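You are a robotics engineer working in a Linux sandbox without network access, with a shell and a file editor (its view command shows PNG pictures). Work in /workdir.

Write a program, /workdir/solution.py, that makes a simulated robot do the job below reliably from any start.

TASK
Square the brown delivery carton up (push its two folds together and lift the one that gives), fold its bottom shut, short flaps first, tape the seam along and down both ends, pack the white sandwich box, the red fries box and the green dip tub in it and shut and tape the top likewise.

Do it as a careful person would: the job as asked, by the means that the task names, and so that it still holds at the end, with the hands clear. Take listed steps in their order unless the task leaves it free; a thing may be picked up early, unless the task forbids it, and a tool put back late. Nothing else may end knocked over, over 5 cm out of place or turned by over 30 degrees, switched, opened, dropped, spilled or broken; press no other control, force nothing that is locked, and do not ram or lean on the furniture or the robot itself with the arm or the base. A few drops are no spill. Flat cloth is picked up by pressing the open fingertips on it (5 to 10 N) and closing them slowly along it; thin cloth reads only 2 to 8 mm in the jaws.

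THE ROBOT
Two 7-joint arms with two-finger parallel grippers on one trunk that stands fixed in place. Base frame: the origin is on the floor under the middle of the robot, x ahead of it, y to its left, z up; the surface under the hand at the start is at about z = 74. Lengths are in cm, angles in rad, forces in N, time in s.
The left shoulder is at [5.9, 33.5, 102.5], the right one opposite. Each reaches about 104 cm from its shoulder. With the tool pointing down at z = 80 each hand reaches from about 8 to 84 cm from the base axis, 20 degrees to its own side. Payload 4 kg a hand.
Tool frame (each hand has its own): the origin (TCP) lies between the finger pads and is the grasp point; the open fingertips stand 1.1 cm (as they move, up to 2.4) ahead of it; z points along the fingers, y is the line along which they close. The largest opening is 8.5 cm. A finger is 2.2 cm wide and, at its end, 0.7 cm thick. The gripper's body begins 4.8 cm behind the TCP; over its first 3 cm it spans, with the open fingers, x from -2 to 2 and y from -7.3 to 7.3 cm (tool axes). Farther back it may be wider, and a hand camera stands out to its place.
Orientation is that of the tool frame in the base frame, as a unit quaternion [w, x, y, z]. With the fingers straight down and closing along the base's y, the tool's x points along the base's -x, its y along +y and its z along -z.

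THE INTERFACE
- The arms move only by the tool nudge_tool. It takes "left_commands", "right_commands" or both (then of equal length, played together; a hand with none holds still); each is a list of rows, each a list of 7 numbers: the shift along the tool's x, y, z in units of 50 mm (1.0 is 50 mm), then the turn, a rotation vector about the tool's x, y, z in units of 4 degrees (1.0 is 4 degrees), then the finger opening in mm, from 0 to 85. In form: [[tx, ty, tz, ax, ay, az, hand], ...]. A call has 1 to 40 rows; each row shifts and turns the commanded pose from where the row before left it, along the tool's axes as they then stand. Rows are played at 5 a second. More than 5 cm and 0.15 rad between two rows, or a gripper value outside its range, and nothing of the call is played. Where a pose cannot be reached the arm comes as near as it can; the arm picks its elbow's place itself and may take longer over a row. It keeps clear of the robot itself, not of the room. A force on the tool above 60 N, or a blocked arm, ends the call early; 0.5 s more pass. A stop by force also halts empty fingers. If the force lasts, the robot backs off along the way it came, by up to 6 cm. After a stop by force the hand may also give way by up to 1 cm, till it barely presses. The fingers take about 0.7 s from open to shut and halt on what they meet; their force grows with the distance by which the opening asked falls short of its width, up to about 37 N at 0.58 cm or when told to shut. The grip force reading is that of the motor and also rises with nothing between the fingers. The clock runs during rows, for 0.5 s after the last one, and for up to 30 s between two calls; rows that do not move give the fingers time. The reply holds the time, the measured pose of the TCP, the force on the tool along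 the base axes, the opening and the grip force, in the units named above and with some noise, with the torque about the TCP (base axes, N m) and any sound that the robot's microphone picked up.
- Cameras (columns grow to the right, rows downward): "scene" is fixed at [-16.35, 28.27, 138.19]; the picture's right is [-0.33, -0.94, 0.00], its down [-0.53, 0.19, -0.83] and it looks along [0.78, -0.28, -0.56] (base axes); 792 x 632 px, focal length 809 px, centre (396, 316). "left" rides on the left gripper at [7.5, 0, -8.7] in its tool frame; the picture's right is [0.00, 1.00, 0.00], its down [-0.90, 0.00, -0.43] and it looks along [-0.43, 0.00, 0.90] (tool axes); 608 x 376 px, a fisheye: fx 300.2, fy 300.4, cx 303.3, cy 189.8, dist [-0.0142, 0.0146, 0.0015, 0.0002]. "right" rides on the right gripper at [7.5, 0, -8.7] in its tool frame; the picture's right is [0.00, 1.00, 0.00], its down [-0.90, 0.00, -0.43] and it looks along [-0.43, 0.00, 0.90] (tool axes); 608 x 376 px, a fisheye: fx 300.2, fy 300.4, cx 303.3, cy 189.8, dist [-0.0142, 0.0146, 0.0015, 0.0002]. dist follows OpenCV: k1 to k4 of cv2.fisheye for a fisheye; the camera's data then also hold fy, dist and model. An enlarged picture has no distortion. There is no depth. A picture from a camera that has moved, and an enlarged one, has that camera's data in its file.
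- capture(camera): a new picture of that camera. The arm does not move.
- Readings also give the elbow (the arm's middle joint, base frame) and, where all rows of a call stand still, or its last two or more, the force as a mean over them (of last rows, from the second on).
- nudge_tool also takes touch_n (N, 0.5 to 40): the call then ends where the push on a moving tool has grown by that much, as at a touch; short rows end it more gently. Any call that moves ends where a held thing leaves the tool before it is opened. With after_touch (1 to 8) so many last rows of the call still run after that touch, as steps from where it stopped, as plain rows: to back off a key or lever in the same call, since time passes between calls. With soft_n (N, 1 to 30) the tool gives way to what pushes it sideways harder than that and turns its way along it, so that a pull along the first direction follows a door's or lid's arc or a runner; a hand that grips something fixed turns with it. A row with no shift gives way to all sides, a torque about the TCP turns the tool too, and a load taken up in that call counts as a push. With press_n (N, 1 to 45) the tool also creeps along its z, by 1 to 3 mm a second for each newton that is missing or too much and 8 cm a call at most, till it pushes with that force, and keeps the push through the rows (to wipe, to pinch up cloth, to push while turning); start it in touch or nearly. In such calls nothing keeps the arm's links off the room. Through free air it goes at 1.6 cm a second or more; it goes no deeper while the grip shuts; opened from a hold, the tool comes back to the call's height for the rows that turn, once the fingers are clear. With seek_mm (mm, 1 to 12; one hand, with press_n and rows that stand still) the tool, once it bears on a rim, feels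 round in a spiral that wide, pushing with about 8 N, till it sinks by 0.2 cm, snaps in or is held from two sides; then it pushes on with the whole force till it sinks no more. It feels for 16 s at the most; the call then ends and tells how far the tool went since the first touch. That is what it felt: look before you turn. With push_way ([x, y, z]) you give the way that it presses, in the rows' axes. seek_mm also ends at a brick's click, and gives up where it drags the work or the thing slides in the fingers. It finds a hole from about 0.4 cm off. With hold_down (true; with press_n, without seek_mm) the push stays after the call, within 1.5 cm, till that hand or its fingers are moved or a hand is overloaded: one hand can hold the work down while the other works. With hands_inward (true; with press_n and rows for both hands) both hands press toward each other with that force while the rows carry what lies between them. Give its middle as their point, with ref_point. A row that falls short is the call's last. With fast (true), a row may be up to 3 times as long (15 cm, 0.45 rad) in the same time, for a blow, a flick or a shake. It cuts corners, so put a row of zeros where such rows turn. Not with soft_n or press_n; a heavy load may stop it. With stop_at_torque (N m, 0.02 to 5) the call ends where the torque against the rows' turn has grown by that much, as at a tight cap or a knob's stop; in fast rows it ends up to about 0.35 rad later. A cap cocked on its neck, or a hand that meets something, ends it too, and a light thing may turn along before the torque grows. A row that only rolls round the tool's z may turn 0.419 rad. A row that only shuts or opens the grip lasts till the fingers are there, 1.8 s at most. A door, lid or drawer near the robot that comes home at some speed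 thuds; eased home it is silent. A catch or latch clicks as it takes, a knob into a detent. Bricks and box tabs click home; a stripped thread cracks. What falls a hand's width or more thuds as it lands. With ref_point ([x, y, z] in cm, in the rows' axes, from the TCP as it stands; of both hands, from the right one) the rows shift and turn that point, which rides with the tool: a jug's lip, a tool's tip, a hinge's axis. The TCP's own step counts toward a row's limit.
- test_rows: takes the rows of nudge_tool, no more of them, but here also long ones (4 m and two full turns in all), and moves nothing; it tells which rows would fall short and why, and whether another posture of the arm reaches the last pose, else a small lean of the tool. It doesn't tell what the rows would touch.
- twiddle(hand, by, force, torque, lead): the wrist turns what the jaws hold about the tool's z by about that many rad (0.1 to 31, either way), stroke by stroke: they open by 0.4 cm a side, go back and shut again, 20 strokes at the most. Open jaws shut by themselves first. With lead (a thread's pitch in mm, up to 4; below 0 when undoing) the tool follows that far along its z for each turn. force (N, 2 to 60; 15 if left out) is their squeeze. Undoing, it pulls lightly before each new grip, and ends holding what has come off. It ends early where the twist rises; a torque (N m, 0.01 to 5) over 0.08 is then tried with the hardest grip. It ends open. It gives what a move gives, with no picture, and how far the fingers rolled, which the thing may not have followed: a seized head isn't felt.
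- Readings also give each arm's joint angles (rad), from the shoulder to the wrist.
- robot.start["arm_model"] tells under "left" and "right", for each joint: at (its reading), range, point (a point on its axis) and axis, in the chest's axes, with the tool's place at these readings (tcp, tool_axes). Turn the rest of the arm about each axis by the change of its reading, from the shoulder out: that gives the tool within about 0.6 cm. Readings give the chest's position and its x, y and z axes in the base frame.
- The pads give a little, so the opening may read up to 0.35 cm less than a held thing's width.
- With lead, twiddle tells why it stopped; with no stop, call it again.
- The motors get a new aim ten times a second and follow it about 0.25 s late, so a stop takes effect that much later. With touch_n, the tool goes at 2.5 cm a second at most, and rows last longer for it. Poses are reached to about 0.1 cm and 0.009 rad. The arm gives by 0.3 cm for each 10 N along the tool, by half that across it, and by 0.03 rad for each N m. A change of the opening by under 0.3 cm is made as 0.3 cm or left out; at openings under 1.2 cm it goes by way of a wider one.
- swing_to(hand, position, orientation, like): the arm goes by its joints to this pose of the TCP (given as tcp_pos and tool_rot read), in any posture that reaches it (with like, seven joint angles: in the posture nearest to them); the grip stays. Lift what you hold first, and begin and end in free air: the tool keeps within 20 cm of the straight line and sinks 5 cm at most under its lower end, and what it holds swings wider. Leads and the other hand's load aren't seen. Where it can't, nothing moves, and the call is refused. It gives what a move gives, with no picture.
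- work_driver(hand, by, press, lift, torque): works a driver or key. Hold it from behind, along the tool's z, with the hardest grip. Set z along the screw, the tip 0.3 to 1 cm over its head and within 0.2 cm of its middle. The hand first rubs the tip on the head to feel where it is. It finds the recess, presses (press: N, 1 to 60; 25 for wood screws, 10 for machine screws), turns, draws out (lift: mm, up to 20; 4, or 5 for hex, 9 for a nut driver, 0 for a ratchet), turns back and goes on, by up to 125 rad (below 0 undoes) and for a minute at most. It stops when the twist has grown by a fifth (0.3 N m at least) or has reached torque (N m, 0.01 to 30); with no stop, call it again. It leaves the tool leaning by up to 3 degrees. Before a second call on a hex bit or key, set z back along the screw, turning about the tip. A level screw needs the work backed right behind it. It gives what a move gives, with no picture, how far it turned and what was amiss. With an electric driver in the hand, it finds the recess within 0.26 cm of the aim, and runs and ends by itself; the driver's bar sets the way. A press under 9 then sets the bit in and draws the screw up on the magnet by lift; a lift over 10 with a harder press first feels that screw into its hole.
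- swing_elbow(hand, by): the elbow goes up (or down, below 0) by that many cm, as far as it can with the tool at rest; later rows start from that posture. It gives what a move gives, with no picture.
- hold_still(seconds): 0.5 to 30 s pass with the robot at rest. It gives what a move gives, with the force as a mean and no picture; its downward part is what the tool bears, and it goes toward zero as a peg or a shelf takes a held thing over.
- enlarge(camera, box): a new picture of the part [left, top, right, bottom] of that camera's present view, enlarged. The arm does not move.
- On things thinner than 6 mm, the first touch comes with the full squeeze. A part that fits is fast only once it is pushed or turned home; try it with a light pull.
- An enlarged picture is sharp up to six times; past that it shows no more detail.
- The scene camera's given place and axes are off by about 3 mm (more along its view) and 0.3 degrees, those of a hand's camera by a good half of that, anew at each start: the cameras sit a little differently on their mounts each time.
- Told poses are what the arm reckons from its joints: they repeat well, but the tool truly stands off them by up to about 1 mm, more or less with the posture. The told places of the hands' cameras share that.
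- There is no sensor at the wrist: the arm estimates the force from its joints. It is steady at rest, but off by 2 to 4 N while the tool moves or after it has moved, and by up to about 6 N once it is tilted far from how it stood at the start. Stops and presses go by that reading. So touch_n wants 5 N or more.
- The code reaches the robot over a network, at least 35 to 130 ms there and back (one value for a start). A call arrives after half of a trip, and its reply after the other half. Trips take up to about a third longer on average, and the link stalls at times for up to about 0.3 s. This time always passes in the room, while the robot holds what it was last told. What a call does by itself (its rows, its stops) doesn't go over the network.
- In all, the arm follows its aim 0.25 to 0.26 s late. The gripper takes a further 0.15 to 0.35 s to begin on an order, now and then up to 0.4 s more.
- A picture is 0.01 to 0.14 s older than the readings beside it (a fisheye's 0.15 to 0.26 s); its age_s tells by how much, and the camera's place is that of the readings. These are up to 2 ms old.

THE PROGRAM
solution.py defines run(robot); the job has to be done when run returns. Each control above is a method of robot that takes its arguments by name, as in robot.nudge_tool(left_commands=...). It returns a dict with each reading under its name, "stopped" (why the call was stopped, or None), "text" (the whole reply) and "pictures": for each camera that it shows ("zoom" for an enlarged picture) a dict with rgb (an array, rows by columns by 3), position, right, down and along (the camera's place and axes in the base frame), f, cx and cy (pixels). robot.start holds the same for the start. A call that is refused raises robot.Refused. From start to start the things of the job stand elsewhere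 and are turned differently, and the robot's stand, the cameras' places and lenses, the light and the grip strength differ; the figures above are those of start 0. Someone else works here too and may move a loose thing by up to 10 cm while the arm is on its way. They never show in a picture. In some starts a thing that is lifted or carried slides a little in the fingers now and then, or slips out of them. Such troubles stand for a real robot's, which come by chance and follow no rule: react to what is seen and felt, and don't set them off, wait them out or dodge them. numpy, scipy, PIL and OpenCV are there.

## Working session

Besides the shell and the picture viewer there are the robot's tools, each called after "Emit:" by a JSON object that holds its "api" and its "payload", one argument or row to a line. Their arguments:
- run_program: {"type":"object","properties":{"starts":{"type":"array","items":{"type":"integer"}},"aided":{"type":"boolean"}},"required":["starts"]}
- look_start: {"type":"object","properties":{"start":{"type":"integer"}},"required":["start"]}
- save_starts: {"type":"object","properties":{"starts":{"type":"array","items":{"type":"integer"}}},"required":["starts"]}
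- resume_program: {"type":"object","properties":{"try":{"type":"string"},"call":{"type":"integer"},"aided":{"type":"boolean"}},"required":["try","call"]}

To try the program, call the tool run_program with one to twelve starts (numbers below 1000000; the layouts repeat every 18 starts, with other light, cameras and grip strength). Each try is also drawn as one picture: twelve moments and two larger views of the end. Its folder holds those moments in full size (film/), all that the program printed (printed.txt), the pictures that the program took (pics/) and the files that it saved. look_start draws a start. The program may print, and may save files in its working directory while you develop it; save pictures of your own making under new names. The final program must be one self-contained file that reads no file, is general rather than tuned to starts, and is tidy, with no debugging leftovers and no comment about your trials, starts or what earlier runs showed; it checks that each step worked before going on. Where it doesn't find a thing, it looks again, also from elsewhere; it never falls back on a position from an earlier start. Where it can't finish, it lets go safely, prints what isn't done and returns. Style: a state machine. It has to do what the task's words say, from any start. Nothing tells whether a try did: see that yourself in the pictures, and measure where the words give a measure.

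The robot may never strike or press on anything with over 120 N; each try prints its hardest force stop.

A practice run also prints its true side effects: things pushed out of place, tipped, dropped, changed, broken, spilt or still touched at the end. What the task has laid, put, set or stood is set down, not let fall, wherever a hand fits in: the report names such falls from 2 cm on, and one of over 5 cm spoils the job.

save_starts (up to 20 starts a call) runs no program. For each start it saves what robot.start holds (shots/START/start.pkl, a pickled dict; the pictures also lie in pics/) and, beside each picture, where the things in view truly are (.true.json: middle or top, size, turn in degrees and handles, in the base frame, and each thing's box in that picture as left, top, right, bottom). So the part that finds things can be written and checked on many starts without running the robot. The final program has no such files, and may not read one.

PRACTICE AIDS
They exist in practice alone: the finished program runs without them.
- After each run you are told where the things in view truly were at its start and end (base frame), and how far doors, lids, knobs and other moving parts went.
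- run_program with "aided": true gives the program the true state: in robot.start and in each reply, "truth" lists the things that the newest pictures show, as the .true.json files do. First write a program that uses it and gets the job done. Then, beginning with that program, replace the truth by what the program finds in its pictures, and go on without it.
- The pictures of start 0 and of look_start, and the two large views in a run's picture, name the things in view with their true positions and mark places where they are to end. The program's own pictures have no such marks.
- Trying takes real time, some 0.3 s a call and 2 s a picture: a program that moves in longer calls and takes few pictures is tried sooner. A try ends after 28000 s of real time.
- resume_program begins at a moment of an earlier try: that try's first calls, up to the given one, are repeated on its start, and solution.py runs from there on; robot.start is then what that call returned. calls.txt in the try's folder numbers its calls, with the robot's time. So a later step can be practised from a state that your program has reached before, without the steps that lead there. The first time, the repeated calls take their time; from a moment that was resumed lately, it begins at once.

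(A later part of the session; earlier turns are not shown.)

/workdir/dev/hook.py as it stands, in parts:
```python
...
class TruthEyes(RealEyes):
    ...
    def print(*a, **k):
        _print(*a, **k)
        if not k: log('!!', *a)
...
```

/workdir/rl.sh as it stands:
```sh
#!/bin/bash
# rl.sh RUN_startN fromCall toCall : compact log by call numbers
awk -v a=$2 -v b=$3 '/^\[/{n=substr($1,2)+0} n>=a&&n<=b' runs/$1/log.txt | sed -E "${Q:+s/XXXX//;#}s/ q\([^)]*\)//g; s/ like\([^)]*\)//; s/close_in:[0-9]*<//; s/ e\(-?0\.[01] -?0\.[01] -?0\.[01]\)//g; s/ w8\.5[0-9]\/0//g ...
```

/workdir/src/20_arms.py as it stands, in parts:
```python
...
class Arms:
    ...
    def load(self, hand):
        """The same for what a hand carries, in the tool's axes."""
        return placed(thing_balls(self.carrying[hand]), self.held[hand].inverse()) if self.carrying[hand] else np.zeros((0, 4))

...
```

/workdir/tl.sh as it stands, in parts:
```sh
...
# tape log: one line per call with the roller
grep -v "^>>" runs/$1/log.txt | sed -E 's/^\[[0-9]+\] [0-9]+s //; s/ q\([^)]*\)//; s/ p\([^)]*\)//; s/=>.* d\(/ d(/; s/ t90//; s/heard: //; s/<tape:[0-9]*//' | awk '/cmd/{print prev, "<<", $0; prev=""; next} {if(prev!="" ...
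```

```bash
cd /workdir; for s in 252 255 257 263 250 253 254 259 264 265 266 261; do echo "== $s"; grep -E "^(DROP|LIES|MISS|SKIP|GIVEUP)|^>> (pass_on|slide_food)" runs/039_start$s/log.txt | sed -E 's/ box//; s/ fresh True//; s/dip //; s/ at\([^)]*\)//; s/^LIES (\w+) \([^)]*\)/  \1/; s/ at call//' | awk '{ if ($1==">>") printf "   [%s %s]", $2, $3; else printf "\n%s", $0 }'; echo; done | cut -c1-230
```

```text
== 252

DROP sandwich 5/12 local(-14.4 0.7 26.4)
  sandwich tilt 0 z [74.0, 78.3] local(-16.3 0.6) 84 edge 22 err (-0.1 -0.1) -1    [slide_food 224]
  sandwich tilt 0 z [74.0, 78.3] local(-18.3 2.1) 83 edge 24 err (-0.0 0.1) -1    [pass_on 235]
DROP sandwich 6/12 local(-8.8 0.2 25.8)
  sandwich tilt 180 z [74.7, 79.0] local(-5.7 -0.6) 82 edge 18 err (0.1 -0.6) -5 PACKED
DROP fries 0/12 local(-26.3 3.5 26.9)
  fries tilt 0 z [75.2, 79.2] local(-34.6 4.5) -77 edge 31 err (-0.1 -0.1) -1 
DROP fries 5/12 local(-8.4 0.7 26.2)
  fries tilt 180 z [74.0, 78.0] local(-19.2 -8.2) -47 edge 15 err (-0.0 -0.0) -1    [pass_on 304]
  fries tilt 180 z [74.4, 78.4] local(-0.3 0.1) -90 edge 16 err (0.1 -0.2) -0 PACKED
DROP tub 0/24 local(-46.8 6.2 25.1)
  tub tilt 156 z [73.6, 79.9] local(-60.4 7.1) -74 edge 42 err (0.1 -0.2) -3 
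DROP tub 2/24 local(-45.6 4.8 25.3)
  tub tilt 180 z [74.0, 77.8] local(-57.6 -10.8) -85 edge 25 err (0.2 -2.4) 10 
  tub tilt 180 z [74.7, 78.5] local(6.3 0.1) -41 edge 14 err (0.1 0.3) 41 PACKED
  sandwich tilt 180 z [74.7, 79.0] local(-6.6 0.1) 81 edge 19 err (-0.2 -1.6) -3 PACKED
  fries tilt 180 z [74.4, 78.4] local(0.6 0.2) -90 edge 16 err (-0.4 0.5) -0 PACKED
  tub tilt 180 z [74.7, 78.5] local(6.3 0.1) -41 edge 14 err (0.1 0.3) 41 PACKED
== 255

DROP sandwich 6/12 local(-13.3 0.2 26.1)
  sandwich tilt 180 z [74.0, 78.3] local(-22.2 -2.2) -62 edge 19 err (0.0 0.0) 1 
  sandwich tilt 180 z [74.0, 78.3] local(-22.2 -2.2) -62 edge 19 err (0.1 0.3) 1 
DROP sandwich 8/12 local(-5.7 -0.2 23.2)
  sandwich tilt 63 z [74.6, 89.2] local(-5.9 5.0) 70 edge 22 err (-1.3 3.5) 61 PACKED
DROP fries 3/12 local(-22.4 -1.0 26.4)
  fries tilt 90 z [74.0, 79.4] local(-23.4 -3.4) 80 edge 18 err (0.1 -0.5) -1 
DROP fries 1/12 local(-14.1 -2.3 25.9)
  fries tilt 90 z [74.0, 79.4] local(-17.6 -2.5) 81 edge 17 err (0.0 -0.3) -1    [slide_food 318]
  fries tilt 90 z [74.0, 79.4] local(-18.1 -0.0) 81 edge 20 err (-0.2 0.6) -1    [pass_on 326]
  fries tilt 90 z [74.0, 79.4] local(-18.1 -0.0) 81 edge 20 err (0.3 0.7) -1    [pass_on 343]
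  fries tilt 90 z [74.0, 84.5] local(-20.7 6.1) 2 edge 12 err (-0.6 0.9) -81 
  fries tilt 90 z [74.0, 84.5] local(-20.7 6.1) 2 edge 12 err (-0.6 0.9) -81 
  fries tilt 90 z [74.0, 84.5] local(-15.1 46.4) -66 edge 12 err (-2.1 -1.9) 78 
  fries tilt 90 z [74.0, 84.5] local(-15.1 46.4) -66 edge 12 err (-2.1 -1.9) 78 
  fries tilt 90 z [74.0, 84.5] local(-15.1 46.4) -66 edge 12 err (-2.1 -1.9) 78 
  fries tilt 90 z [74.0, 84.5] local(-15.1 46.4) -66 edge 12 err (-2.1 -1.9) 78 
  fries tilt 90 z [74.0, 84.5] local(-15.1 46.4) -66 edge 12 err (-2.1 -1.9) 78 
  fries tilt 90 z [74.0, 84.5] local(-15.1 46.4) -66 edge 12 err (-2.1 -1.9) 78 
  fries tilt 90 z [74.0, 84.5] local(-15.1 46.4) -66 edge 12 err (-2.1 -1.9) 78 
GIVEUP fries
  tub tilt 0 z [75.2, 79.0] local(-7.6 115.6) 8 edge 25 err (0.7 -0.9) 86 
  tub tilt 0 z [75.2, 79.0] local(-7.6 115.6) 8 edge 25 err (0.7 -0.9) 86 
  tub tilt 0 z [75.2, 79.0] local(-7.6 115.6) 8 edge 25 err (0.7 -0.9) 86 
  tub tilt 0 z [75.2, 79.0] local(-7.6 115.6) 8 edge 25 err (0.7 -0.9) 86 
  tub tilt 0 z [75.2, 79.0] local(-7.6 115.6) 8 edge 25 err (0.7 -0.9) 86 
GIVEUP tub
== 257

DROP sandwich 4/12 local(-15.9 -0.1 26.4)
  sandwich tilt 0 z [74.0, 78.3] local(-17.1 -4.3) -87 edge 17 err (0.0 -0.0) 0    [slide_food 228]
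  sandwich tilt 0 z [74.0, 78.3] local(-17.5 -6.9) -87 edge 14 err (0.0 -0.0) -1    [pass_on 239]
DROP sandwich 4/12 local(-12.0 0.6 25.9)
  sandwich tilt 0 z [75.2, 79.5] local(-26.5 -0.3) 87 edge 23 err (-0.4 0.4) -1 
  sandwich tilt 0 z [74.7, 79.0] local(-4.1 0.2) -90 edge 16 err (-0.1 -0.1) -1 PACKED
DROP fries 3/12 local(-17.8 -3.2 26.5)
  fries tilt 0 z [74.0, 78.0] local(-20.2 -9.2) 23 edge 13 err (0.1 -0.2) 1 
DROP fries 7/12 local(0.1 -1.5 24.6)
  fries tilt 90 z [74.7, 84.7] local(3.2 -4.1) -15 edge 10 err (-1.1 -0.0) 6 PACKED
  tub tilt 79 z [74.1, 81.0] local(-42.8 -7.4) -37 edge 21 err (-0.2 -0.4) -14 
  tub tilt 80 z [74.2, 80.8] local(-42.6 -8.5) -76 edge 20 err (-0.0 -0.2) 10 
DROP tub 7/12 local(-4.9 -2.2 24.9)
  tub tilt 180 z [75.2, 79.0] local(-38.9 -4.4) -55 edge 23 err (-0.1 -0.7) 74 
DROP tub 0/12 local(-28.7 -3.4 26.9)
  tub tilt 180 z [75.2, 79.0] local(-35.4 -3.5) -50 edge 23 err (0.1 -0.2) -48 
  tub tilt 180 z [75.2, 79.0] local(-23.2 -5.1) -68 edge 19 err (-0.2 0.0) -22 
  tub tilt 154 z [94.7, 100.7] local(2.9 -0.6) 19 edge 14 err (-15.2 22.5) 71 
GIVEUP tub
== 263

DROP sandwich 2/12 local(-25.0 -0.5 26.6)
  sandwich tilt 6 z [74.0, 79.6] local(-25.4 -1.4) -67 edge 21 err (-0.1 -0.4) -1 
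DROP sandwich 5/12 local(-11.2 -0.6 25.8)
  sandwich tilt 180 z [74.0, 78.3] local(-22.0 0.1) 68 edge 22 err (-0.2 0.2) -0 
  sandwich tilt 180 z [74.7, 79.0] local(-4.2 0.2) 88 edge 17 err (-0.4 -0.9) -0 PACKED
DROP fries 6/12 local(-6.1 0.4 26.1)
  fries tilt 90 z [74.7, 85.2] local(-9.9 2.7) -1 edge 22 err (-0.2 1.7) -89    [slide_food 393]
  fries tilt 90 z [74.7, 85.2] local(-9.9 2.7) -1 edge 22 err (-0.2 1.7) -89    [slide_food 393]
  fries tilt 90 z [74.7, 85.2] local(-9.9 2.7) -1 edge 22 err (-0.2 1.7) -89    [slide_food 393]
  fries tilt 90 z [74.7, 85.2] local(-9.9 2.7) -1 edge 22 err (-0.2 1.7) -89    [slide_food 393]
  fries tilt 90 z [74.7, 85.2] local(-9.9 2.7) -1 edge 22 err (-0.2 1.7) -89    [slide_food 393]
  fries tilt 90 z [74.7, 85.2] local(-9.9 2.7) -1 edge 22 err (-0.2 1.7) -89 
GIVEUP fries
DROP tub 1/12 local(-22.9 9.2 26.8)
  tub tilt 0 z [74.0, 77.8] local(-23.5 17.7) -78 edge 40 err (-0.2 0.2) -24 
DROP tub 0/12 local(-16.0 13.2 26.0)
  tub tilt 0 z [74.0, 77.8] local(-43.2 24.6) -81 edge 54 err (-0.2 0.0) -40    [pass_on 423]
  tub tilt 0 z [74.7, 78.5] local(6.9 0.2) -33 edge 14 err (-0.0 0.3) 33 PACKED
  sandwich tilt 180 z [74.7, 79.0] local(-3.5 -0.4) 89 edge 17 err (-0.1 -0.0) -2 PACKED
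  tub tilt 0 z [74.7, 78.5] local(6.9 0.2) -33 edge 14 err (-0.0 0.3) 33 PACKED
== 250

DROP sandwich 5/12 local(-11.8 -2.3 26.2)
  sandwich tilt 170 z [74.0, 79.7] local(-18.9 -6.1) -89 edge 16 err (0.2 0.3) 10    [pass_on 247]
  sandwich tilt 175 z [74.0, 79.5] local(-22.9 9.0) 83 edge 32 err (0.5 -0.5) 1 
  sandwich tilt 175 z [74.0, 79.5] local(-22.9 9.0) 83 edge 32 err (0.4 -0.5) 1 
  sandwich tilt 175 z [74.0, 79.5] local(-22.9 9.0) 83 edge 32 err (0.3 -0.3) 4 
  sandwich tilt 175 z [74.0, 79.5] local(-22.9 9.0) 83 edge 32 err (0.3 -0.3) 4 
GIVEUP sandwich
  fries tilt 0 z [74.4, 78.4] local(-0.3 -0.2) 90 edge 14 err (0.3 0.2) 0 PACKED
  tub tilt 0 z [74.7, 78.5] local(6.8 0.0) -25 edge 12 err (-0.0 -0.0) 25 PACKED
  fries tilt 0 z [74.4, 78.4] local(-0.2 -0.1) 89 edge 14 err (0.2 0.2) 1 PACKED
  tub tilt 0 z [74.7, 78.5] local(6.8 0.0) -25 edge 12 err (-0.0 -0.0) 25 PACKED
== 253
   [pass_on 203]
DROP sandwich 7/12 local(-7.4 0.9 24.5)
  sandwich tilt 180 z [74.7, 79.0] local(-6.8 1.6) -88 edge 15 err (2.2 1.0) -2 PACKED   [pass_on 235]
DROP fries 5/12 local(-5.1 1.7 25.7)
  fries tilt 0 z [79.0, 83.0] local(-7.2 2.0) -83 edge 16 err (1.0 0.0) 1 PACKED   [pass_on 269]
DROP tub 0/12 local(-15.9 3.8 26.0)
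  tub tilt 0 z [74.0, 77.8] local(-14.6 6.4) 32 edge 17 err (-0.3 0.2) 47    [pass_on 303]
DROP tub 4/12 local(-5.9 2.1 26.0)
  tub tilt 0 z [74.0, 77.8] local(-38.3 4.6) 43 edge 6 err (-0.1 -0.4) 1 
  tub tilt 0 z [74.7, 78.5] local(6.8 0.1) -77 edge 19 err (-0.0 -0.0) 77 PACKED
  sandwich tilt 180 z [74.7, 79.0] local(-6.5 1.1) -85 edge 15 err (2.5 1.4) -5 PACKED
  fries tilt 0 z [79.0, 83.0] local(-6.9 1.5) -81 edge 16 err (1.4 0.5) -1 PACKED
  tub tilt 0 z [74.7, 78.5] local(6.8 0.1) -77 edge 19 err (-0.0 -0.0) 77 PACKED
== 254
   [pass_on 219]
DROP sandwich 1/12 local(-16.9 0.2 25.8)
  sandwich tilt 0 z [74.0, 78.3] local(-17.9 -0.4) -87 edge 19 err (-0.3 -0.4) -2    [slide_food 257]
  sandwich tilt 0 z [74.0, 78.3] local(-19.2 1.8) -87 edge 22 err (-0.3 -0.1) -1    [pass_on 268]
DROP sandwich 2/12 local(-15.0 0.3 25.8)
  sandwich tilt 0 z [74.0, 78.3] local(-16.6 -0.1) -88 edge 19 err (-0.2 -0.4) -1    [slide_food 300]
  sandwich tilt 0 z [74.0, 78.3] local(-18.8 0.9) 83 edge 21 err (-0.3 -0.1) 1    [pass_on 311]
  sandwich tilt 0 z [74.7, 79.0] local(-4.4 0.5) -89 edge 16 err (-0.2 -0.4) -0 PACKED
DROP fries 8/12 local(0.3 -0.0 23.5)
  fries tilt 90 z [74.7, 80.1] local(4.9 2.8) 90 edge 16 err (0.1 -0.6) 6 PACKED
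DROP tub 5/12 local(-11.9 -0.2 26.3)
  tub tilt 79 z [72.9, 79.8] local(-24.5 -18.1) 13 edge 3 err (-0.5 -1.3) 27 
DROP tub 6/12 local(-2.0 -3.9 25.9)
  tub tilt 0 z [74.3, 78.2] local(1.9 -5.2) -41 edge 9 err (-0.1 0.0) 55 PACKED
  sandwich tilt 0 z [74.7, 79.0] local(-4.0 0.4) -88 edge 16 err (-0.3 0.0) -1 PACKED
  fries tilt 90 z [74.7, 80.1] local(5.7 2.8) -85 edge 15 err (-0.3 0.1) 1 PACKED
  tub tilt 0 z [74.3, 78.2] local(1.9 -5.2) -41 edge 9 err (-0.1 0.0) 55 PACKED
== 259
   [pass_on 216]
DROP sandwich 7/12 local(-7.4 0.9 24.4)
  sandwich tilt 3 z [74.4, 79.0] local(0.4 1.2) -81 edge 18 err (0.0 -0.5) -0 PACKED   [pass_on 259]
  fries tilt 0 z [75.2, 79.2] local(-26.3 30.7) -29 edge 34 err (0.1 0.2) 0    [pass_on 279]
DROP fries 5/12 local(-7.3 2.4 25.8)
  fries tilt 90 z [74.7, 80.1] local(-4.4 0.5) -81 edge 15 err (-0.2 -0.4) 7 PACKED
DROP tub 1/12 local(-20.0 14.7 26.7)
  tub tilt 80 z [72.3, 80.2] local(-15.1 3.4) 7 edge 14 err (-0.6 -0.1) 61    [slide_food 324]
  tub tilt 80 z [72.3, 80.2] local(-15.9 6.1) 7 edge 16 err (-0.5 -0.0) 61 
DROP tub 2/12 local(-9.1 3.9 26.0)
  tub tilt 79 z [73.2, 80.9] local(9.3 4.4) 25 edge 24 err (-0.1 0.1) -21 PACKED
  sandwich tilt 3 z [74.4, 79.0] local(0.5 1.2) -81 edge 18 err (0.0 -0.4) -0 PACKED
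  fries tilt 90 z [74.7, 80.1] local(-4.7 0.4) -85 edge 15 err (-0.0 -0.7) 11 PACKED
  tub tilt 79 z [73.2, 80.9] local(9.3 4.4) 25 edge 24 err (-0.1 0.1) -21 PACKED
== 264

DROP sandwich 6/12 local(-12.4 4.1 26.2)
  sandwich tilt 90 z [74.0, 79.6] local(-29.9 1.7) 65 edge 7 err (0.4 -0.1) -2 
DROP sandwich 4/12 local(-14.7 0.9 25.8)
  sandwich tilt 90 z [74.0, 87.5] local(-16.0 -0.7) -6 edge 10 err (1.3 0.1) 16    [pass_on 300]
  sandwich tilt 90 z [74.0, 87.5] local(-14.9 -2.1) 19 edge 9 err (-2.2 4.1) -3    [pass_on 428]
  sandwich tilt 90 z [74.0, 87.5] local(-14.9 -2.1) 19 edge 9 err (-2.2 4.1) -3    [pass_on 474]
MISS the sandwich is not to be seen
  sandwich tilt 90 z [74.0, 87.5] local(-14.9 -2.1) 19 edge 9 err (-2.2 4.1) -3 
  sandwich tilt 90 z [74.0, 87.5] local(-14.9 -2.1) 19 edge 9 err (-2.4 4.0) -3    [pass_on 540]
MISS the sandwich is not to be seen
  sandwich tilt 90 z [74.0, 87.5] local(-14.9 -2.1) 19 edge 9 err (-2.4 4.0) -3 
SKIP sandwich   [pass_on 590]
  fries tilt 0 z [74.3, 78.4] local(-0.4 -0.3) -89 edge 17 err (0.4 0.0) -1 PACKED
  tub tilt 0 z [74.7, 78.5] local(6.6 0.0) 32 edge 21 err (0.3 -0.1) -32 PACKED
  fries tilt 0 z [74.3, 78.4] local(0.2 -0.7) -87 edge 17 err (0.5 0.7) -3 PACKED
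  tub tilt 0 z [74.7, 78.5] local(6.6 0.0) 32 edge 21 err (0.3 -0.1) -32 PACKED
== 265

DROP sandwich 2/12 local(-22.0 0.8 26.6)
  sandwich tilt 6 z [74.0, 79.7] local(-21.6 2.4) 70 edge 26 err (-0.0 -0.4) 1 
DROP sandwich 1/12 local(-15.6 1.6 25.9)
  sandwich tilt 0 z [74.0, 78.3] local(-18.3 1.9) 73 edge 24 err (-0.1 -0.2) 2    [pass_on 238]
  sandwich tilt 0 z [74.7, 79.0] local(-4.2 0.2) -89 edge 17 err (-0.2 -0.2) -0 PACKED
DROP fries 6/12 local(-5.6 -0.9 26.2)
  fries tilt 0 z [74.0, 78.0] local(-21.6 10.9) -25 edge 34 err (-0.0 -0.5) -1 
DROP fries 3/12 local(-8.6 4.0 25.8)
  fries tilt 180 z [74.0, 78.0] local(-19.1 -3.0) 89 edge 20 err (0.0 -0.0) -1    [pass_on 309]
  fries tilt 180 z [74.0, 78.0] local(-19.1 -3.0) 89 edge 20 err (-0.1 -0.3) 1    [pass_on 321]
  fries tilt 180 z [74.0, 78.0] local(-19.1 -3.0) 89 edge 20 err (-0.2 -0.3) -1    [pass_on 332]
  fries tilt 180 z [74.4, 78.4] local(-0.4 0.2) 90 edge 16 err (0.1 -0.2) -1 PACKED
DROP tub 4/24 local(-19.0 -9.7 26.9)
  tub tilt 180 z [74.0, 77.8] local(-15.0 -6.0) 35 edge 16 err (-0.0 0.2) 76    [pass_on 387]
  tub tilt 180 z [74.0, 77.8] local(-15.0 -6.0) 35 edge 16 err (-0.7 -0.3) 76    [pass_on 400]
  tub tilt 180 z [74.0, 77.8] local(-15.0 -6.0) 35 edge 16 err (-0.7 -0.3) 76    [pass_on 411]
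  tub tilt 180 z [74.0, 77.8] local(-15.0 -6.0) 35 edge 16 err (-0.7 -0.2) 76    [pass_on 422]
  tub tilt 180 z [74.0, 77.8] local(-15.0 -6.0) 35 edge 16 err (-0.6 -0.4) 76    [pass_on 433]
  tub tilt 180 z [74.0, 77.8] local(-15.0 -6.0) 35 edge 16 err (-0.6 -0.4) 76 
GIVEUP tub
== 266
   [pass_on 217]
  sandwich tilt 0 z [75.2, 79.5] local(-34.1 33.0) 65 edge 32 err (-0.1 -0.1) -0    [pass_on 239]
DROP sandwich 6/12 local(-9.0 1.3 25.8)
  sandwich tilt 180 z [74.0, 78.3] local(-17.7 0.4) -85 edge 9 err (-0.3 -0.2) 1    [slide_food 271]
  sandwich tilt 180 z [74.0, 78.3] local(-18.4 3.0) -85 edge 11 err (-0.3 -0.1) -2    [pass_on 285]
MISS the sandwich is not to be seen
  sandwich tilt 180 z [74.0, 78.3] local(-18.4 3.0) -85 edge 11 err (26.1 17.6) 37 
MISS the sandwich is not to be seen
  sandwich tilt 180 z [74.0, 78.3] local(-18.4 3.0) -85 edge 11 err (26.1 17.6) 37 
SKIP sandwich   [pass_on 362]
DROP fries 3/12 local(-11.0 2.5 25.9)
  fries tilt 0 z [74.0, 78.0] local(-11.7 2.6) 88 edge 14 err (-0.3 -0.0) -1    [slide_food 401]
  fries tilt 0 z [74.0, 78.0] local(-11.7 2.6) 88 edge 14 err (-0.3 -0.0) -1    [slide_food 401]
  fries tilt 0 z [74.0, 78.0] local(-11.7 2.6) 88 edge 14 err (-0.3 -0.0) -1    [slide_food 401]
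  fries tilt 0 z [74.0, 78.0] local(-11.7 2.6) 88 edge 14 err (-0.3 -0.0) -1    [slide_food 401]
  fries tilt 0 z [74.0, 78.0] local(-11.7 2.6) 88 edge 14 err (-0.3 -0.0) -1    [slide_food 401]
  fries tilt 0 z [74.0, 78.0] local(-11.7 2.6) 88 edge 14 err (-0.3 -0.0) -1 
GIVEUP fries
DROP tub 3/12 local(-5.0 13.8 26.7)
  tub tilt 0 z [75.2, 79.0] local(-17.2 34.6) 36 edge 41 err (0.1 0.6) 7    [pass_on 416]
  tub tilt 0 z [74.0, 77.8] local(-24.5 4.8) 28 edge 10 err (-0.2 0.0) 77 
  tub tilt 0 z [74.0, 77.8] local(-24.5 4.8) 28 edge 10 err (-0.2 0.0) 77 
  tub tilt 0 z [74.0, 77.8] local(-24.5 4.8) 28 edge 10 err (-0.2 0.0) 77 
  tub tilt 0 z [74.0, 77.8] local(-24.5 4.8) 28 edge 10 err (-0.2 0.0) 77 
GIVEUP tub
== 261
   [pass_on 212]
DROP sandwich 4/12 local(-12.2 2.2 25.9)
  sandwich tilt 180 z [74.0, 78.3] local(-18.1 -2.4) -88 edge 7 err (-0.3 0.0) 1    [slide_food 247]
  sandwich tilt 180 z [74.0, 78.3] local(-18.9 0.0) -87 edge 9 err (-0.3 -0.2) -3    [pass_on 261]
DROP sandwich 4/12 local(-12.2 2.2 25.8)
  sandwich tilt 180 z [74.0, 78.3] local(-15.3 1.9) 86 edge 12 err (-0.4 0.3) 2    [slide_food 294]
  sandwich tilt 180 z [74.0, 78.3] local(-15.3 1.9) 86 edge 12 fresh False err (3.6 3.4) -1    [pass_on 313]
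  sandwich tilt 180 z [74.0, 78.3] local(-15.3 1.9) 86 edge 12 fresh False err (3.6 3.4) -1    [pass_on 431]
  sandwich tilt 180 z [74.0, 78.3] local(-15.3 1.9) 86 edge 12 fresh False err (3.6 3.4) 2    [pass_on 557]
  sandwich tilt 180 z [74.0, 78.3] local(-15.3 1.9) 86 edge 12 fresh False err (18.6 6.9) 2 
  sandwich tilt 180 z [74.0, 78.3] local(-15.3 1.9) 86 edge 12 fresh False err (4.0 3.8) -1    [pass_on 714]
  sandwich tilt 180 z [74.7, 79.0] local(-4.3 0.4) -88 edge 15 err (4.6 2.0) -5 PACKED   [pass_on 758]
  fries tilt 0 z [74.4, 78.4] local(-0.4 0.1) -89 edge 16 err (0.1 0.1) 1 PACKED
  tub tilt 0 z [74.7, 78.5] local(6.8 -0.0) -5 edge 19 err (-0.1 -0.1) 5 PACKED
  sandwich tilt 180 z [74.7, 79.0] local(-7.0 0.4) 80 edge 14 err (5.6 -0.6) 8 PACKED
  fries tilt 0 z [74.4, 78.4] local(0.1 0.0) -88 edge 16 err (0.0 0.5) -0 PACKED
  tub tilt 0 z [74.7, 78.5] local(6.8 -0.0) -5 edge 19 err (-0.1 -0.1) 5 PACKED
```

```bash
cd /workdir && grep -n "86 N" runs/039_start255/log.txt | cut -c1-60; n=$(grep "86 N" runs/039_start255/log.txt | head -1 | sed -E 's/^\[([0-9]+)\].*/\1/'); Q=1 W=260 ./rl.sh 039_start255 $((n-16)) $((n+3)); echo; grep -n "^!!" runs/039_start255/log.txt | head -12 | cut -c1-100
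```

```text
250:[264] 572s pick:641<put_in:944 |r p(-22.0 -2.6 15.0) e(-
251:!! put_in: an arm was stopped: stopped in row 12 (right 
[249] 531s pick:641<put_in:944 |r p(-39.7 -0.3 9.6) e(0.1 0.0 -3.3) F(-1 -2 -0) w7.81/0 q(0.9 0.9 -0.0 1.1 0.0 1.0 -0.1)
[250] 534s lower:437<pick:642 |r p(-39.8 -0.3 4.7) e(-0.1 -0.1 -5.0) F(-0 -0 1) w7.81/0 q(0.9 1.0 -0.0 1.1 0.1 0.9 -0.1)
[251] 536s pick:643<put_in:944 |r p(-39.8 -0.3 4.7) e(-0.0 -0.0 0.0) F(-1 -1 1) w5.52/26 q(0.9 1.0 -0.0 1.2 0.1 0.9 -0.1)
[252] 538s pick:647<put_in:944 |r p(-39.8 -0.3 6.8) e(-0.0 0.0 2.1) F(-1 -0 1) w5.52/23 q(0.9 0.9 -0.0 1.1 0.1 1.0 -0.1) => lw=90 d(-1.4 0.1) -5 t90 in(1.2 0.0 3.6)
[253] 540s rise:126<pick:648 |r p(-39.7 -0.3 26.7) e(-0.0 -0.0 20.0) F(-1 0 -1) w5.52/24 q(0.9 0.8 -0.1 0.8 0.0 1.5 -0.1) => lw=90 d(-1.4 0.1) -5 t90 in(1.2 -0.0 3.5)
[254] 542s put_in:950 |r p(-13.2 -1.1 29.7) e(26.5 -0.8 3.0) F(-2 -0 1) w6.56/0 q(0.5 0.6 0.0 1.0 -0.0 1.4 0.2) => lw=90 d(-2.0 -0.5) -6 t90
   MOVED sandwich box (46.3 18.7 97.3) -> (52.9 1.6 76.1) yaw -121.0 tilt 180
[255] 544s put_in:952 |r p(-13.2 -1.1 29.6) e(-0.1 -0.0 -0.0) F(-2 -0 2) w6.56/0 q(0.5 0.6 0.0 1.0 -0.0 1.4 0.2)
DROP sandwich box 6/12 at(59.6 -4.8 100.1) local(-13.3 0.2 26.1)
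!! put_in: the sandwich box slipped out of the fingers
>> locate_food at call 255
   see food sandwich box (52.9 1.6) 60 err(0.0 0.0) 1.1 (0.01 1.00 63.00) 7.2s
   inside sandwich box (-19.9 -3.9 2.1) -56 180
   inside fries box (-46.9 -6.2 3.2) -70 0
   inside dip tub (-55.3 -9.7 3.1) -67 0
LIES sandwich box (52.9 1.6 76.1) tilt 180 z [74.0, 78.3] local(-22.2 -2.2) -62 edge 19 fresh True err (0.0 0.0) 1 
>> pack at call 258
>> put_in at call 258
[259] 555s stand_by:196<pick:636 |l p(-67.5 12.6 36.0) e(-0.0 -0.0 0.0) F(0 -1 -1) w6.01/0 q(-1.4 0.1 -1.0 1.7 -0.1 1.2 0.5)
[260] 559s close_in:145<pick:637 |r p(-21.8 -2.7 14.6) e(-8.6 -1.6 -15.1) F(-5 -9 42) w8.25/16 q(0.6 0.7 -0.0 1.4 0.1 0.9 0.3) => lw=90 d(-2.1 -0.4) -6 t90
   see food sandwich box (53.0 1.9) 60 err(0.3 0.0) 1.1 (0.05 1.00 205.00) 8.1s
   see food fries box (39.7 24.7) 43 err(-0.1 -0.5) -2.3 (0.97 0.99 11562.40) 0.2s
   see food dip tub (32.9 31.3) -46 err(0.1 0.2) 0.0 (0.99 1.00 880.00) 0.8s
[264] 572s pick:641<put_in:944 |r p(-22.0 -2.6 15.0) e(-0.2 0.0 0.4) F(-1 -1 0) w7.88/0 q(0.6 0.7 -0.1 1.4 0.1 1.0 0.4) STOP stopped in row 12 (right hand): the force on the tool passed its limit at 86 N (the readings are from after the stop); the commanded po
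!! put_in: an arm was stopped: stopped in row 12 (right hand): the force on the tool passed its limit at 86 N (the readings are from after the stop); the commanded pose is now the measured one
[265] 573s back_off:137<recover:81 |r p(-22.0 -2.6 15.0) e(0.0 0.0 -0.0) F(-0 -0 2) w8.51/0 q(0.6 0.7 -0.1 1.4 0.0 1.0 0.4)
[266] 574s back_off:138<recover:81 |r p(-21.8 -2.9 18.5) e(0.2 -0.3 3.5) F(0 -0 -0) w8.51/0 q(0.6 0.7 -0.1 1.3 0.0 1.1 0.4)
[267] 576s rise:126<back_off:139 |r p(-21.7 -2.9 24.6) e(0.2 0.0 6.2) F(-0 0 -0) w8.51/0 q(0.5 0.6 -0.1 1.2 0.0 1.2 0.4)
>> locate_food at call 267
   see food sandwich box (53.0 1.9) 60 err(0.3 0.0) 1.1 (0.00 1.00 0.00) 7.0s
   inside sandwich box (-19.6 -3.7 2.1) -57 180
   inside fries box (-46.7 -5.5 3.2) -71 0
   inside dip tub (-55.1 -8.8 3.1) -68 0
LIES sandwich box (52.9 1.6 76.1) tilt 180 z [74.0, 78.3] local(-22.2 -2.2) -62 edge 19 fresh True err (0.1 0.3) 1 
>> pack at call 270
>> put_in at call 270

236:!! put_in: the sandwich box slipped out of the fingers
251:!! put_in: an arm was stopped: stopped in row 12 (right hand): the force on the tool passed its 
277:!! put_in: the sandwich box slipped out of the fingers
299:!! put_in: the fries box slipped out of the fingers
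324:!! put_in: the fries box slipped out of the fingers
356:!! pass_on: the left hand has no grip on the fries box where it lies
423:!! put_in: the right arm does not get there
427:!! pack: the fries box slipped out of the fingers
467:!! pack: the left arm does not get there
503:!! pack: it found no way there; nothing moved
528:!! pack: it found no way there; nothing moved
564:!! locate_food: it found no way there; nothing moved
```

```bash
cd /workdir && Q=1 W=260 ./rl.sh 039_start265 305 326
```

```text
[305] 665s put_in:950 |r p(-7.9 2.9 29.1) e(12.1 -4.0 3.9) F(-1 -0 0) w6.59/0 q(0.0 0.8 -0.8 0.9 0.5 1.5 0.4) ['heard: thud'] => lw=90 d(-0.1 0.4) -1 t90
   MOVED fries box (60.7 2.3 97.9) -> (51.9 -3.9 76.0) yaw 23.0 tilt 180
[306] 667s put_in:952 |r p(-7.9 2.9 29.0) e(0.0 0.1 -0.1) F(0 -0 1) w6.59/0 q(0.0 0.8 -0.8 0.9 0.5 1.5 0.4)
DROP fries box 3/12 at(62.6 -10.6 99.8) local(-8.6 4.0 25.8)
!! put_in: the fries box slipped out of the fingers
>> locate_food at call 306
   see food fries box (51.9 -3.9) 22 err(-0.0 -0.1) -0.5 (0.87 0.93 8329.80) 1.8s
   inside sandwich box (-4.1 -0.3 2.9) -89 0
   inside fries box (-19.0 -3.8 2.0) -90 180
   inside dip tub (-29.9 -14.0 3.1) 22 0
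LIES fries box (51.9 -3.9 76.0) tilt 180 z [74.0, 78.0] local(-19.1 -3.0) 89 edge 20 fresh True err (0.0 -0.0) -1 
>> pack at call 309
>> pass_on at call 309
[310] 675s stand_by:198<pick:636 |r p(18.0 -5.1 22.6) e(25.9 -8.0 -6.4) F(-1 -0 2) w8.53/0 q(-0.6 0.8 -0.6 1.2 -0.2 1.1 -0.7)
[311] 677s close_in:145<pick:637 swing_to |l p(-79.7 15.4 40.2) e(-9.2 6.3 4.1) F(1 1 0) w6.41/0 q(-2.0 0.1 -1.3 1.7 -0.1 0.9 0.4) like(-0.0 -0.0 -0.0 0.0 -0.0 -0.0 0.0)
[312] 679s close_in:145<pick:637 swing_to |l p(-73.6 23.1 44.5) e(6.1 7.6 4.3) F(-3 -9 3) w6.41/0 q(-2.0 0.2 -1.4 1.8 -0.4 0.6 0.6) like(-0.9 -0.2 -0.3 0.1 0.4 0.6 -0.1) STOP stopped (left hand): the force on the tool passed its limit at 60 N (the readings are
!! pass_on: the left arm does not get there
[313] 680s back_off:137<recover:81 |r p(18.0 -5.1 22.7) e(-0.1 0.1 0.1) F(-0 1 1) w8.53/0 q(-0.6 0.8 -0.6 1.2 -0.2 1.1 -0.7)
[314] 682s back_off:138<recover:81 |r p(18.9 -6.2 25.8) e(0.8 -1.0 3.2) F(0 1 -1) w8.53/0 q(-0.7 0.7 -0.6 1.2 -0.2 1.2 -0.7)
>> locate_food at call 314
   see food fries box None WRONG Pose(p=array([51.9, -3.9, 74. ]), R=array([[ 0.92, -0.39,  0.  ],
       [ 0.39,  0.92,  0.  ],
       [ 0.  ,  0.  ,  1.  ]]), grip=None) (0.00 0.99 0.00) 1.4s
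   inside sandwich box (-4.1 -0.3 2.9) -89 0
   inside fries box (-19.0 -3.8 2.0) -90 180
   inside dip tub (-29.9 -14.0 3.1) 22 0
[318] 687s look_around:157<locate_food:590 |r p(-24.9 -15.8 36.0) e(-43.8 -9.6 10.3) F(1 -0 1) w8.53/0 q(0.2 0.2 -1.0 1.7 0.7 1.2 -1.4)
   see food fries box (51.8 -4.2) 24 err(-0.2 -0.2) 0.8 (0.66 1.00 2209.00) 1.6s
   inside sandwich box (-4.1 -0.3 2.9) -89 0
   inside fries box (-19.0 -3.8 2.0) -90 180
   inside dip tub (-29.9 -14.0 3.1) 22 0
LIES fries box (51.9 -3.9 76.0) tilt 180 z [74.0, 78.0] local(-19.1 -3.0) 89 edge 20 fresh True err (-0.1 -0.3) 1 
>> pack at call 321
>> pass_on at call 321
[322] 693s stand_by:198<pick:636 |r p(18.0 -5.0 22.7) e(42.8 10.8 -13.3) F(1 1 2) w8.53/0 q(-0.6 0.8 -0.5 1.2 -0.2 1.1 -0.7)
[323] 695s close_in:145<pick:637 swing_to |l p(-75.8 22.4 44.9) e(-2.2 -0.6 0.4) F(6 -16 3) w6.80/6 q(-2.1 -0.0 -1.4 1.8 -0.6 0.6 0.7) like(0.1 0.0 -0.0 0.0 -0.1 0.2 0.1) STOP stopped (left hand): the arm was blocked (hand on something outside); the commanded 
!! pass_on: the left arm does not get there
[324] 697s back_off:137<recover:81 |r p(17.9 -4.9 22.7) e(0.1 -0.1 0.0) F(1 2 1) w8.53/0 q(-0.6 0.8 -0.5 1.2 -0.2 1.1 -0.7)
[325] 698s back_off:138<recover:81 |r p(18.8 -6.0 25.8) e(0.9 -1.1 3.1) F(2 2 -0) w8.53/0 q(-0.6 0.7 -0.5 1.2 -0.2 1.2 -0.7)
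>> locate_food at call 325
   see food fries box None WRONG Pose(p=array([51.9, -3.9, 74. ]), R=array([[ 0.92, -0.39,  0.  ],
       [ 0.39,  0.92,  0.  ],
       [ 0.  ,  0.  ,  1.  ]]), grip=None) (0.00 0.99 0.00) 1.4s
   inside sandwich box (-4.1 -0.3 2.9) -89 0
   inside fries box (-19.0 -3.8 2.0) -90 180
   inside dip tub (-29.9 -14.0 3.1) 22 0
```

```bash
cd /workdir && ls runs/039_start265/film | head -20; ls runs/039_start265 | grep look | sed -n 22,40p | tr '\n' ' '; cat dev/v17.py | head -20; python3 -c "
import json
for s in (0,5,13):
    import glob
    for f in glob.glob(f'shots/{s}/pics/*.true.json'):
        for t in json.load(open(f)):
            if 'carton' not in t['name'] or 'leaflet' in t['name']: print(s,{k:t[k] for k in t if k in ('name','centre','size','yaw')})
" 2>&1 | sort -u | head -30
```

```text
00_0s.png
01_80s.png
02_194s.png
03_303s.png
04_451s.png
05_538s.png
06_650s.png
07_716s.png
08_800s.png
09_837s.png
10_867s.png
11_901s.png
look_0206_likeliest.pkl look_0213_food.pkl look_0223_food.pkl look_0228_food.pkl look_0238_food.pkl look_0243_food.pkl look_0258_food.pkl look_0262_food.pkl look_0271_carton.pkl look_0279_food.pkl look_0284_food.pkl look_0294_food.pkl look_0299_food.pkl look_0309_food.pkl look_0317_food.pkl look_0321_food.pkl look_0328_food.pkl look_0332_food.pkl look_0337_food.pkl ims=[];lab=[]
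for f in sys.argv[2:]:
    r=load(f)
    for c in sys.argv[1].split(','):
        if c in r['pics']: ims.append(r['pics'][c]['rgb']); lab.append(f.split('/')[1][4:]+' '+f.split('_')[-2]+' '+c)
sheet(ims,2 if len(ims)<5 else 3 if len(ims)<10 else 4,700 if len(ims)<5 else 500 if len(ims)<10 else 380,labels=lab)
                       ~^^^^^^^^
    if 'carton' not in t['name'] or 'leaflet' in t['name']: print(s,{k:t[k] for k in t if k in ('name','centre','size','yaw')})
  File "<string>", line 7, in <module>
Traceback (most recent call last):
TypeError: string indices must be integers, not 'str'
```

View /workdir/runs/039_start265/film/07_716s.png

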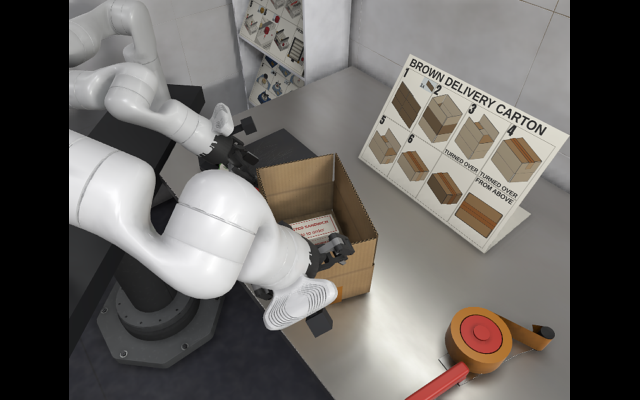

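```bash
cd /workdir && python3 -c "
import json,glob
for s in range(18):
    out={}
    for f in glob.glob(f'shots/{s}/pics/*.true.json'):
        d=json.load(open(f)); d=d if isinstance(d,list) else [v for v in d.values() if isinstance(v,list)][0]
        for t in d:
            if isinstance(t,dict) and not any(k in t['name'] for k in ('brown','sandwich box','fries','tub','gun','board')): out[t['name']]=(t['centre'],t.get('size'),t['yaw'])
    if s in (0,1,5,9,12,13): print(s,out)
"; cat dev/edges.json | head -c 900; python3 - <<'P'
import cv2,numpy as np
a=cv2.imread('/workdir/shots/13/pics/000_scene.png'); b=cv2.imread('/workdir/shots/12/pics/000_scene.png')
cv2.imwrite('/workdir/tmp/m.png',np.hstack([a,b]))
P
```

```text
0 {}
1 {}
5 {}
9 {}
12 {}
13 {}
{"0": [-45.0, 19.744426355853392], "1": [-90.0, 44.4], "2": [-45.0, 24.67138161802344], "3": [-45.0, 19.590620433565952], "4": [-45.0, 14.26686142824235], "5": [-45.0, 14.47127701597078], "6": [-45.0, 19.54737008100568], "7": [-90.0, 44.55], "8": [-45.0, 14.708892449920654], "9": [-90.0, 44.900000000000006], "10": [-45.0, 14.365389565666213], "11": [-45.0, 19.628131265463168], "12": [-90.0, 39.5], "13": [-45.0, 14.76686142824235], "14": [-90.0, 44.75], "15": [-90.0, 49.75], "16": [-45.0, 14.51686142824235], "17": [-46.0, 19.918249774910464]}
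```

View /workdir/tmp/m.png

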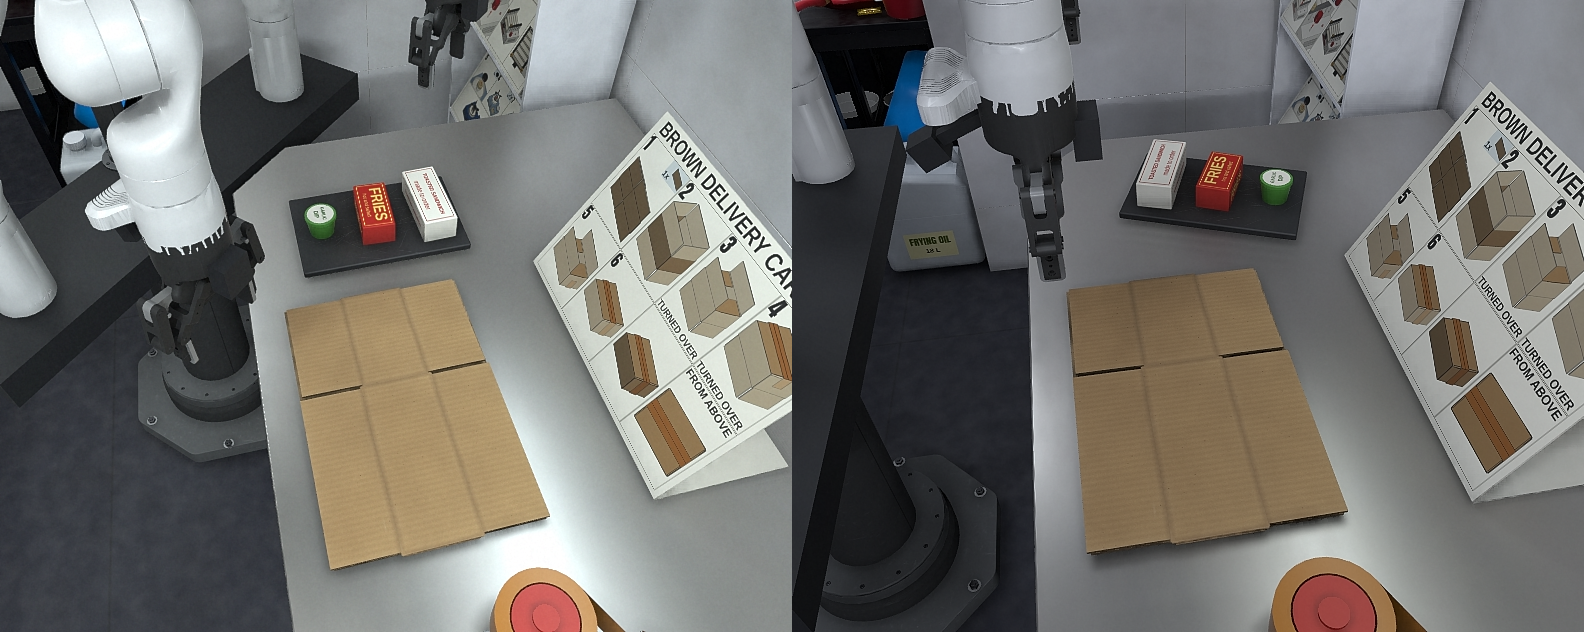

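```bash
cd /workdir && python3 - <<'P'
import json,numpy as np,pickle
E=json.load(open('dev/edges.json'))
def ray(s,u,v):
    p=pickle.load(open(f'shots/{s}/start.pkl','rb'))['pictures']['scene']
    d=np.array(p['along'])+(u-p['cx'])/p['f']*np.array(p['right'])+(v-p['cy'])/p['f']*np.array(p['down'])
    return np.array(p['position']),d
for s,pts in ((13,[(615,100),(525,113),(450,123),(290,146),(530,60),(735,210)]),(12,[(1440-792,110),(1342-792,117),(1272-792,121),(1090-792,135),(1575-792,250)])):
    a,e=E[str(s)]; a=np.radians(a); t=np.array([np.cos(a),np.sin(a)]); n=np.array([-t[1],t[0]])
    for u,v in pts:
        o,d=ray(s,u,v); q=o+d*(74-o[2])/d[2]; print(s,(u,v),q.round(1),'along',(q[:2]@t).round(1),'depth',(q[:2]@n-e).round(1))
    print('cam',o, o[:2]@t, o[:2]@n-e)
    if s==13:
        for q in ([41.3,78],[54.2,56.6],[60.8,-13.4],[42,48]): print(q,np.dot(q,t).round(1),(np.dot(q,n)-e).round(1))
    else: print(np.dot([58.5,-17.5],t))
P
grep -E "^\[(31[12]|323|38[89]|39[0-9]|40[12])\]" runs/039_start265/log.txt | grep swing | cut -c1-200; python3 -c "
import json
d=json.load(open('/workdir/runs/039_start265/states.json')); print(d['309']['job']['box'], d['309']['job']['bench'])" | cut -c1-900
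```

```text
13 (615, 100) [67.5 65.5 74. ] along 1.4 depth 79.3
13 (525, 113) [53.4 51.8 74. ] along 1.2 depth 59.6
13 (450, 123) [42. 41. 74.] along 0.7 depth 44.0
13 (290, 146) [19.2 18.7 74. ] along 0.3 depth 12.0
13 (530, 60) [46.3 70.3 74. ] along -17.0 depth 67.7
13 (735, 210) [96.8 44.7 74. ] along 36.9 depth 85.3
cam [ 91.08 -60.88 154.79] 107.45194646910775 6.587763363591378
[41.3, 78] -26.0 69.6
[54.2, 56.6] -1.7 63.6
[60.8, -13.4] 52.5 18.7
[42, 48] -4.2 48.9
12 (648, 110) [118.8  33.9  74. ] along -33.9 depth 79.3
12 (550, 117) [99.3 34.6 74. ] along -34.6 depth 59.8
12 (480, 121) [85.9 35.5 74. ] along -35.5 depth 46.4
12 (298, 135) [51.6 36.5 74. ] along -36.5 depth 12.1
12 (783, 250) [120.8  -9.9  74. ] along 9.9 depth 81.3
cam [ 48.47 -82.94 142.67] 82.94 8.969999999999992
17.500000000000004
[311] 677s close_in:145<pick:637 swing_to |l p(-79.7 15.4 40.2) e(-9.2 6.3 4.1) F(1 1 0) w6.41/0 q(-2.0 0.1 -1.3 1.7 -0.1 0.9 0.4) like(-0.0 -0.0 -0.0 0.0 -0.0 -0.0 0.0)
[312] 679s close_in:145<pick:637 swing_to |l p(-73.6 23.1 44.5) e(6.1 7.6 4.3) F(-3 -9 3) w6.41/0 q(-2.0 0.2 -1.4 1.8 -0.4 0.6 0.6) like(-0.9 -0.2 -0.3 0.1 0.4 0.6 -0.1) STOP stopped (left hand): the 
[323] 695s close_in:145<pick:637 swing_to |l p(-75.8 22.4 44.9) e(-2.2 -0.6 0.4) F(6 -16 3) w6.80/6 q(-2.1 -0.0 -1.4 1.8 -0.6 0.6 0.7) like(0.1 0.0 -0.0 0.0 -0.1 0.2 0.1) STOP stopped (left hand): the
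[389] 826s close_in:145<pick:637 swing_to |l p(-78.9 9.5 37.9) e(-8.1 1.7 1.8) F(-2 1 1) w6.34/0 q(-2.4 -0.2 -1.4 1.7 -0.5 1.2 1.0) like(0.0 -0.0 0.0 0.0 -0.0 0.0 0.0)
[390] 828s close_in:145<pick:637 swing_to |l p(-74.4 19.5 36.7) e(4.4 10.0 -1.2) F(-8 -2 1) w7.16/11 q(-1.8 0.2 -1.2 1.9 -0.3 0.5 1.1) like(-0.3 -0.1 -0.1 0.0 0.0 0.1 0.0) STOP stopped (left hand): th
[396] 836s look_around:157<locate_food:590 swing_to |r p(-20.7 -18.9 36.0) e(-39.5 -12.6 10.4) F(1 -0 1) w8.50/0 q(-0.1 -0.0 -1.1 1.8 0.5 1.1 -1.1) like(-0.0 0.0 -0.0 0.0 0.0 -0.0 -0.0)
[402] 844s close_in:145<pick:637 swing_to |l p(-76.6 19.1 36.5) e(-2.2 -0.4 -0.2) F(-1 -7 4) w8.21/2 q(-1.9 0.1 -1.2 1.9 -0.4 0.4 1.1) like(0.3 -0.2 -0.0 0.0 -0.0 0.0 0.0) STOP stopped (left hand): th
{'~P': [[62.48752225529176, -20.13471242367213, 74.0], [[0.40794425871944867, 0.9130068355592087, 0.0], [-0.9130068355592086, 0.4079442587194488, 0.0], [0.0, 0.0, 1.0]], None]} {'~B': {'flat': {'~P': [[60.71771079760256, -13.673975048533677, 74.0], [[0.7086225532458642, 0.7055877528920924, 0.0], [-0.7055877528920922, 0.7086225532458643, 0.0], [0.0, 0.0, 1.0]], None]}, 'edge': {'~P': [[47.3115434926528, -27.1378035602051, 74.0], [[0.7086225532458642, 0.7055877528920924, 0.0], [-0.7055877528920922, 0.7086225532458643, 0.0], [0.0, 0.0, 1.0]], None]}, 'gun': {'~P': [[94.85046229505127, -37.24519029776175, 77.0], [[0.7152690514962264, -0.698849185426791, 0.0], [0.6988491854267911, 0.7152690514962265, 0.0], [0.0, 0.0, 0.9999999999999999]], None]}, 'board': {'~P': [[44.51071573850439, 8.452665996426791, 74.0], [[-0.7103551582191131, 0.7038434124089665, 0.0], [-0.7038434124089665, -0.71035515821
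```

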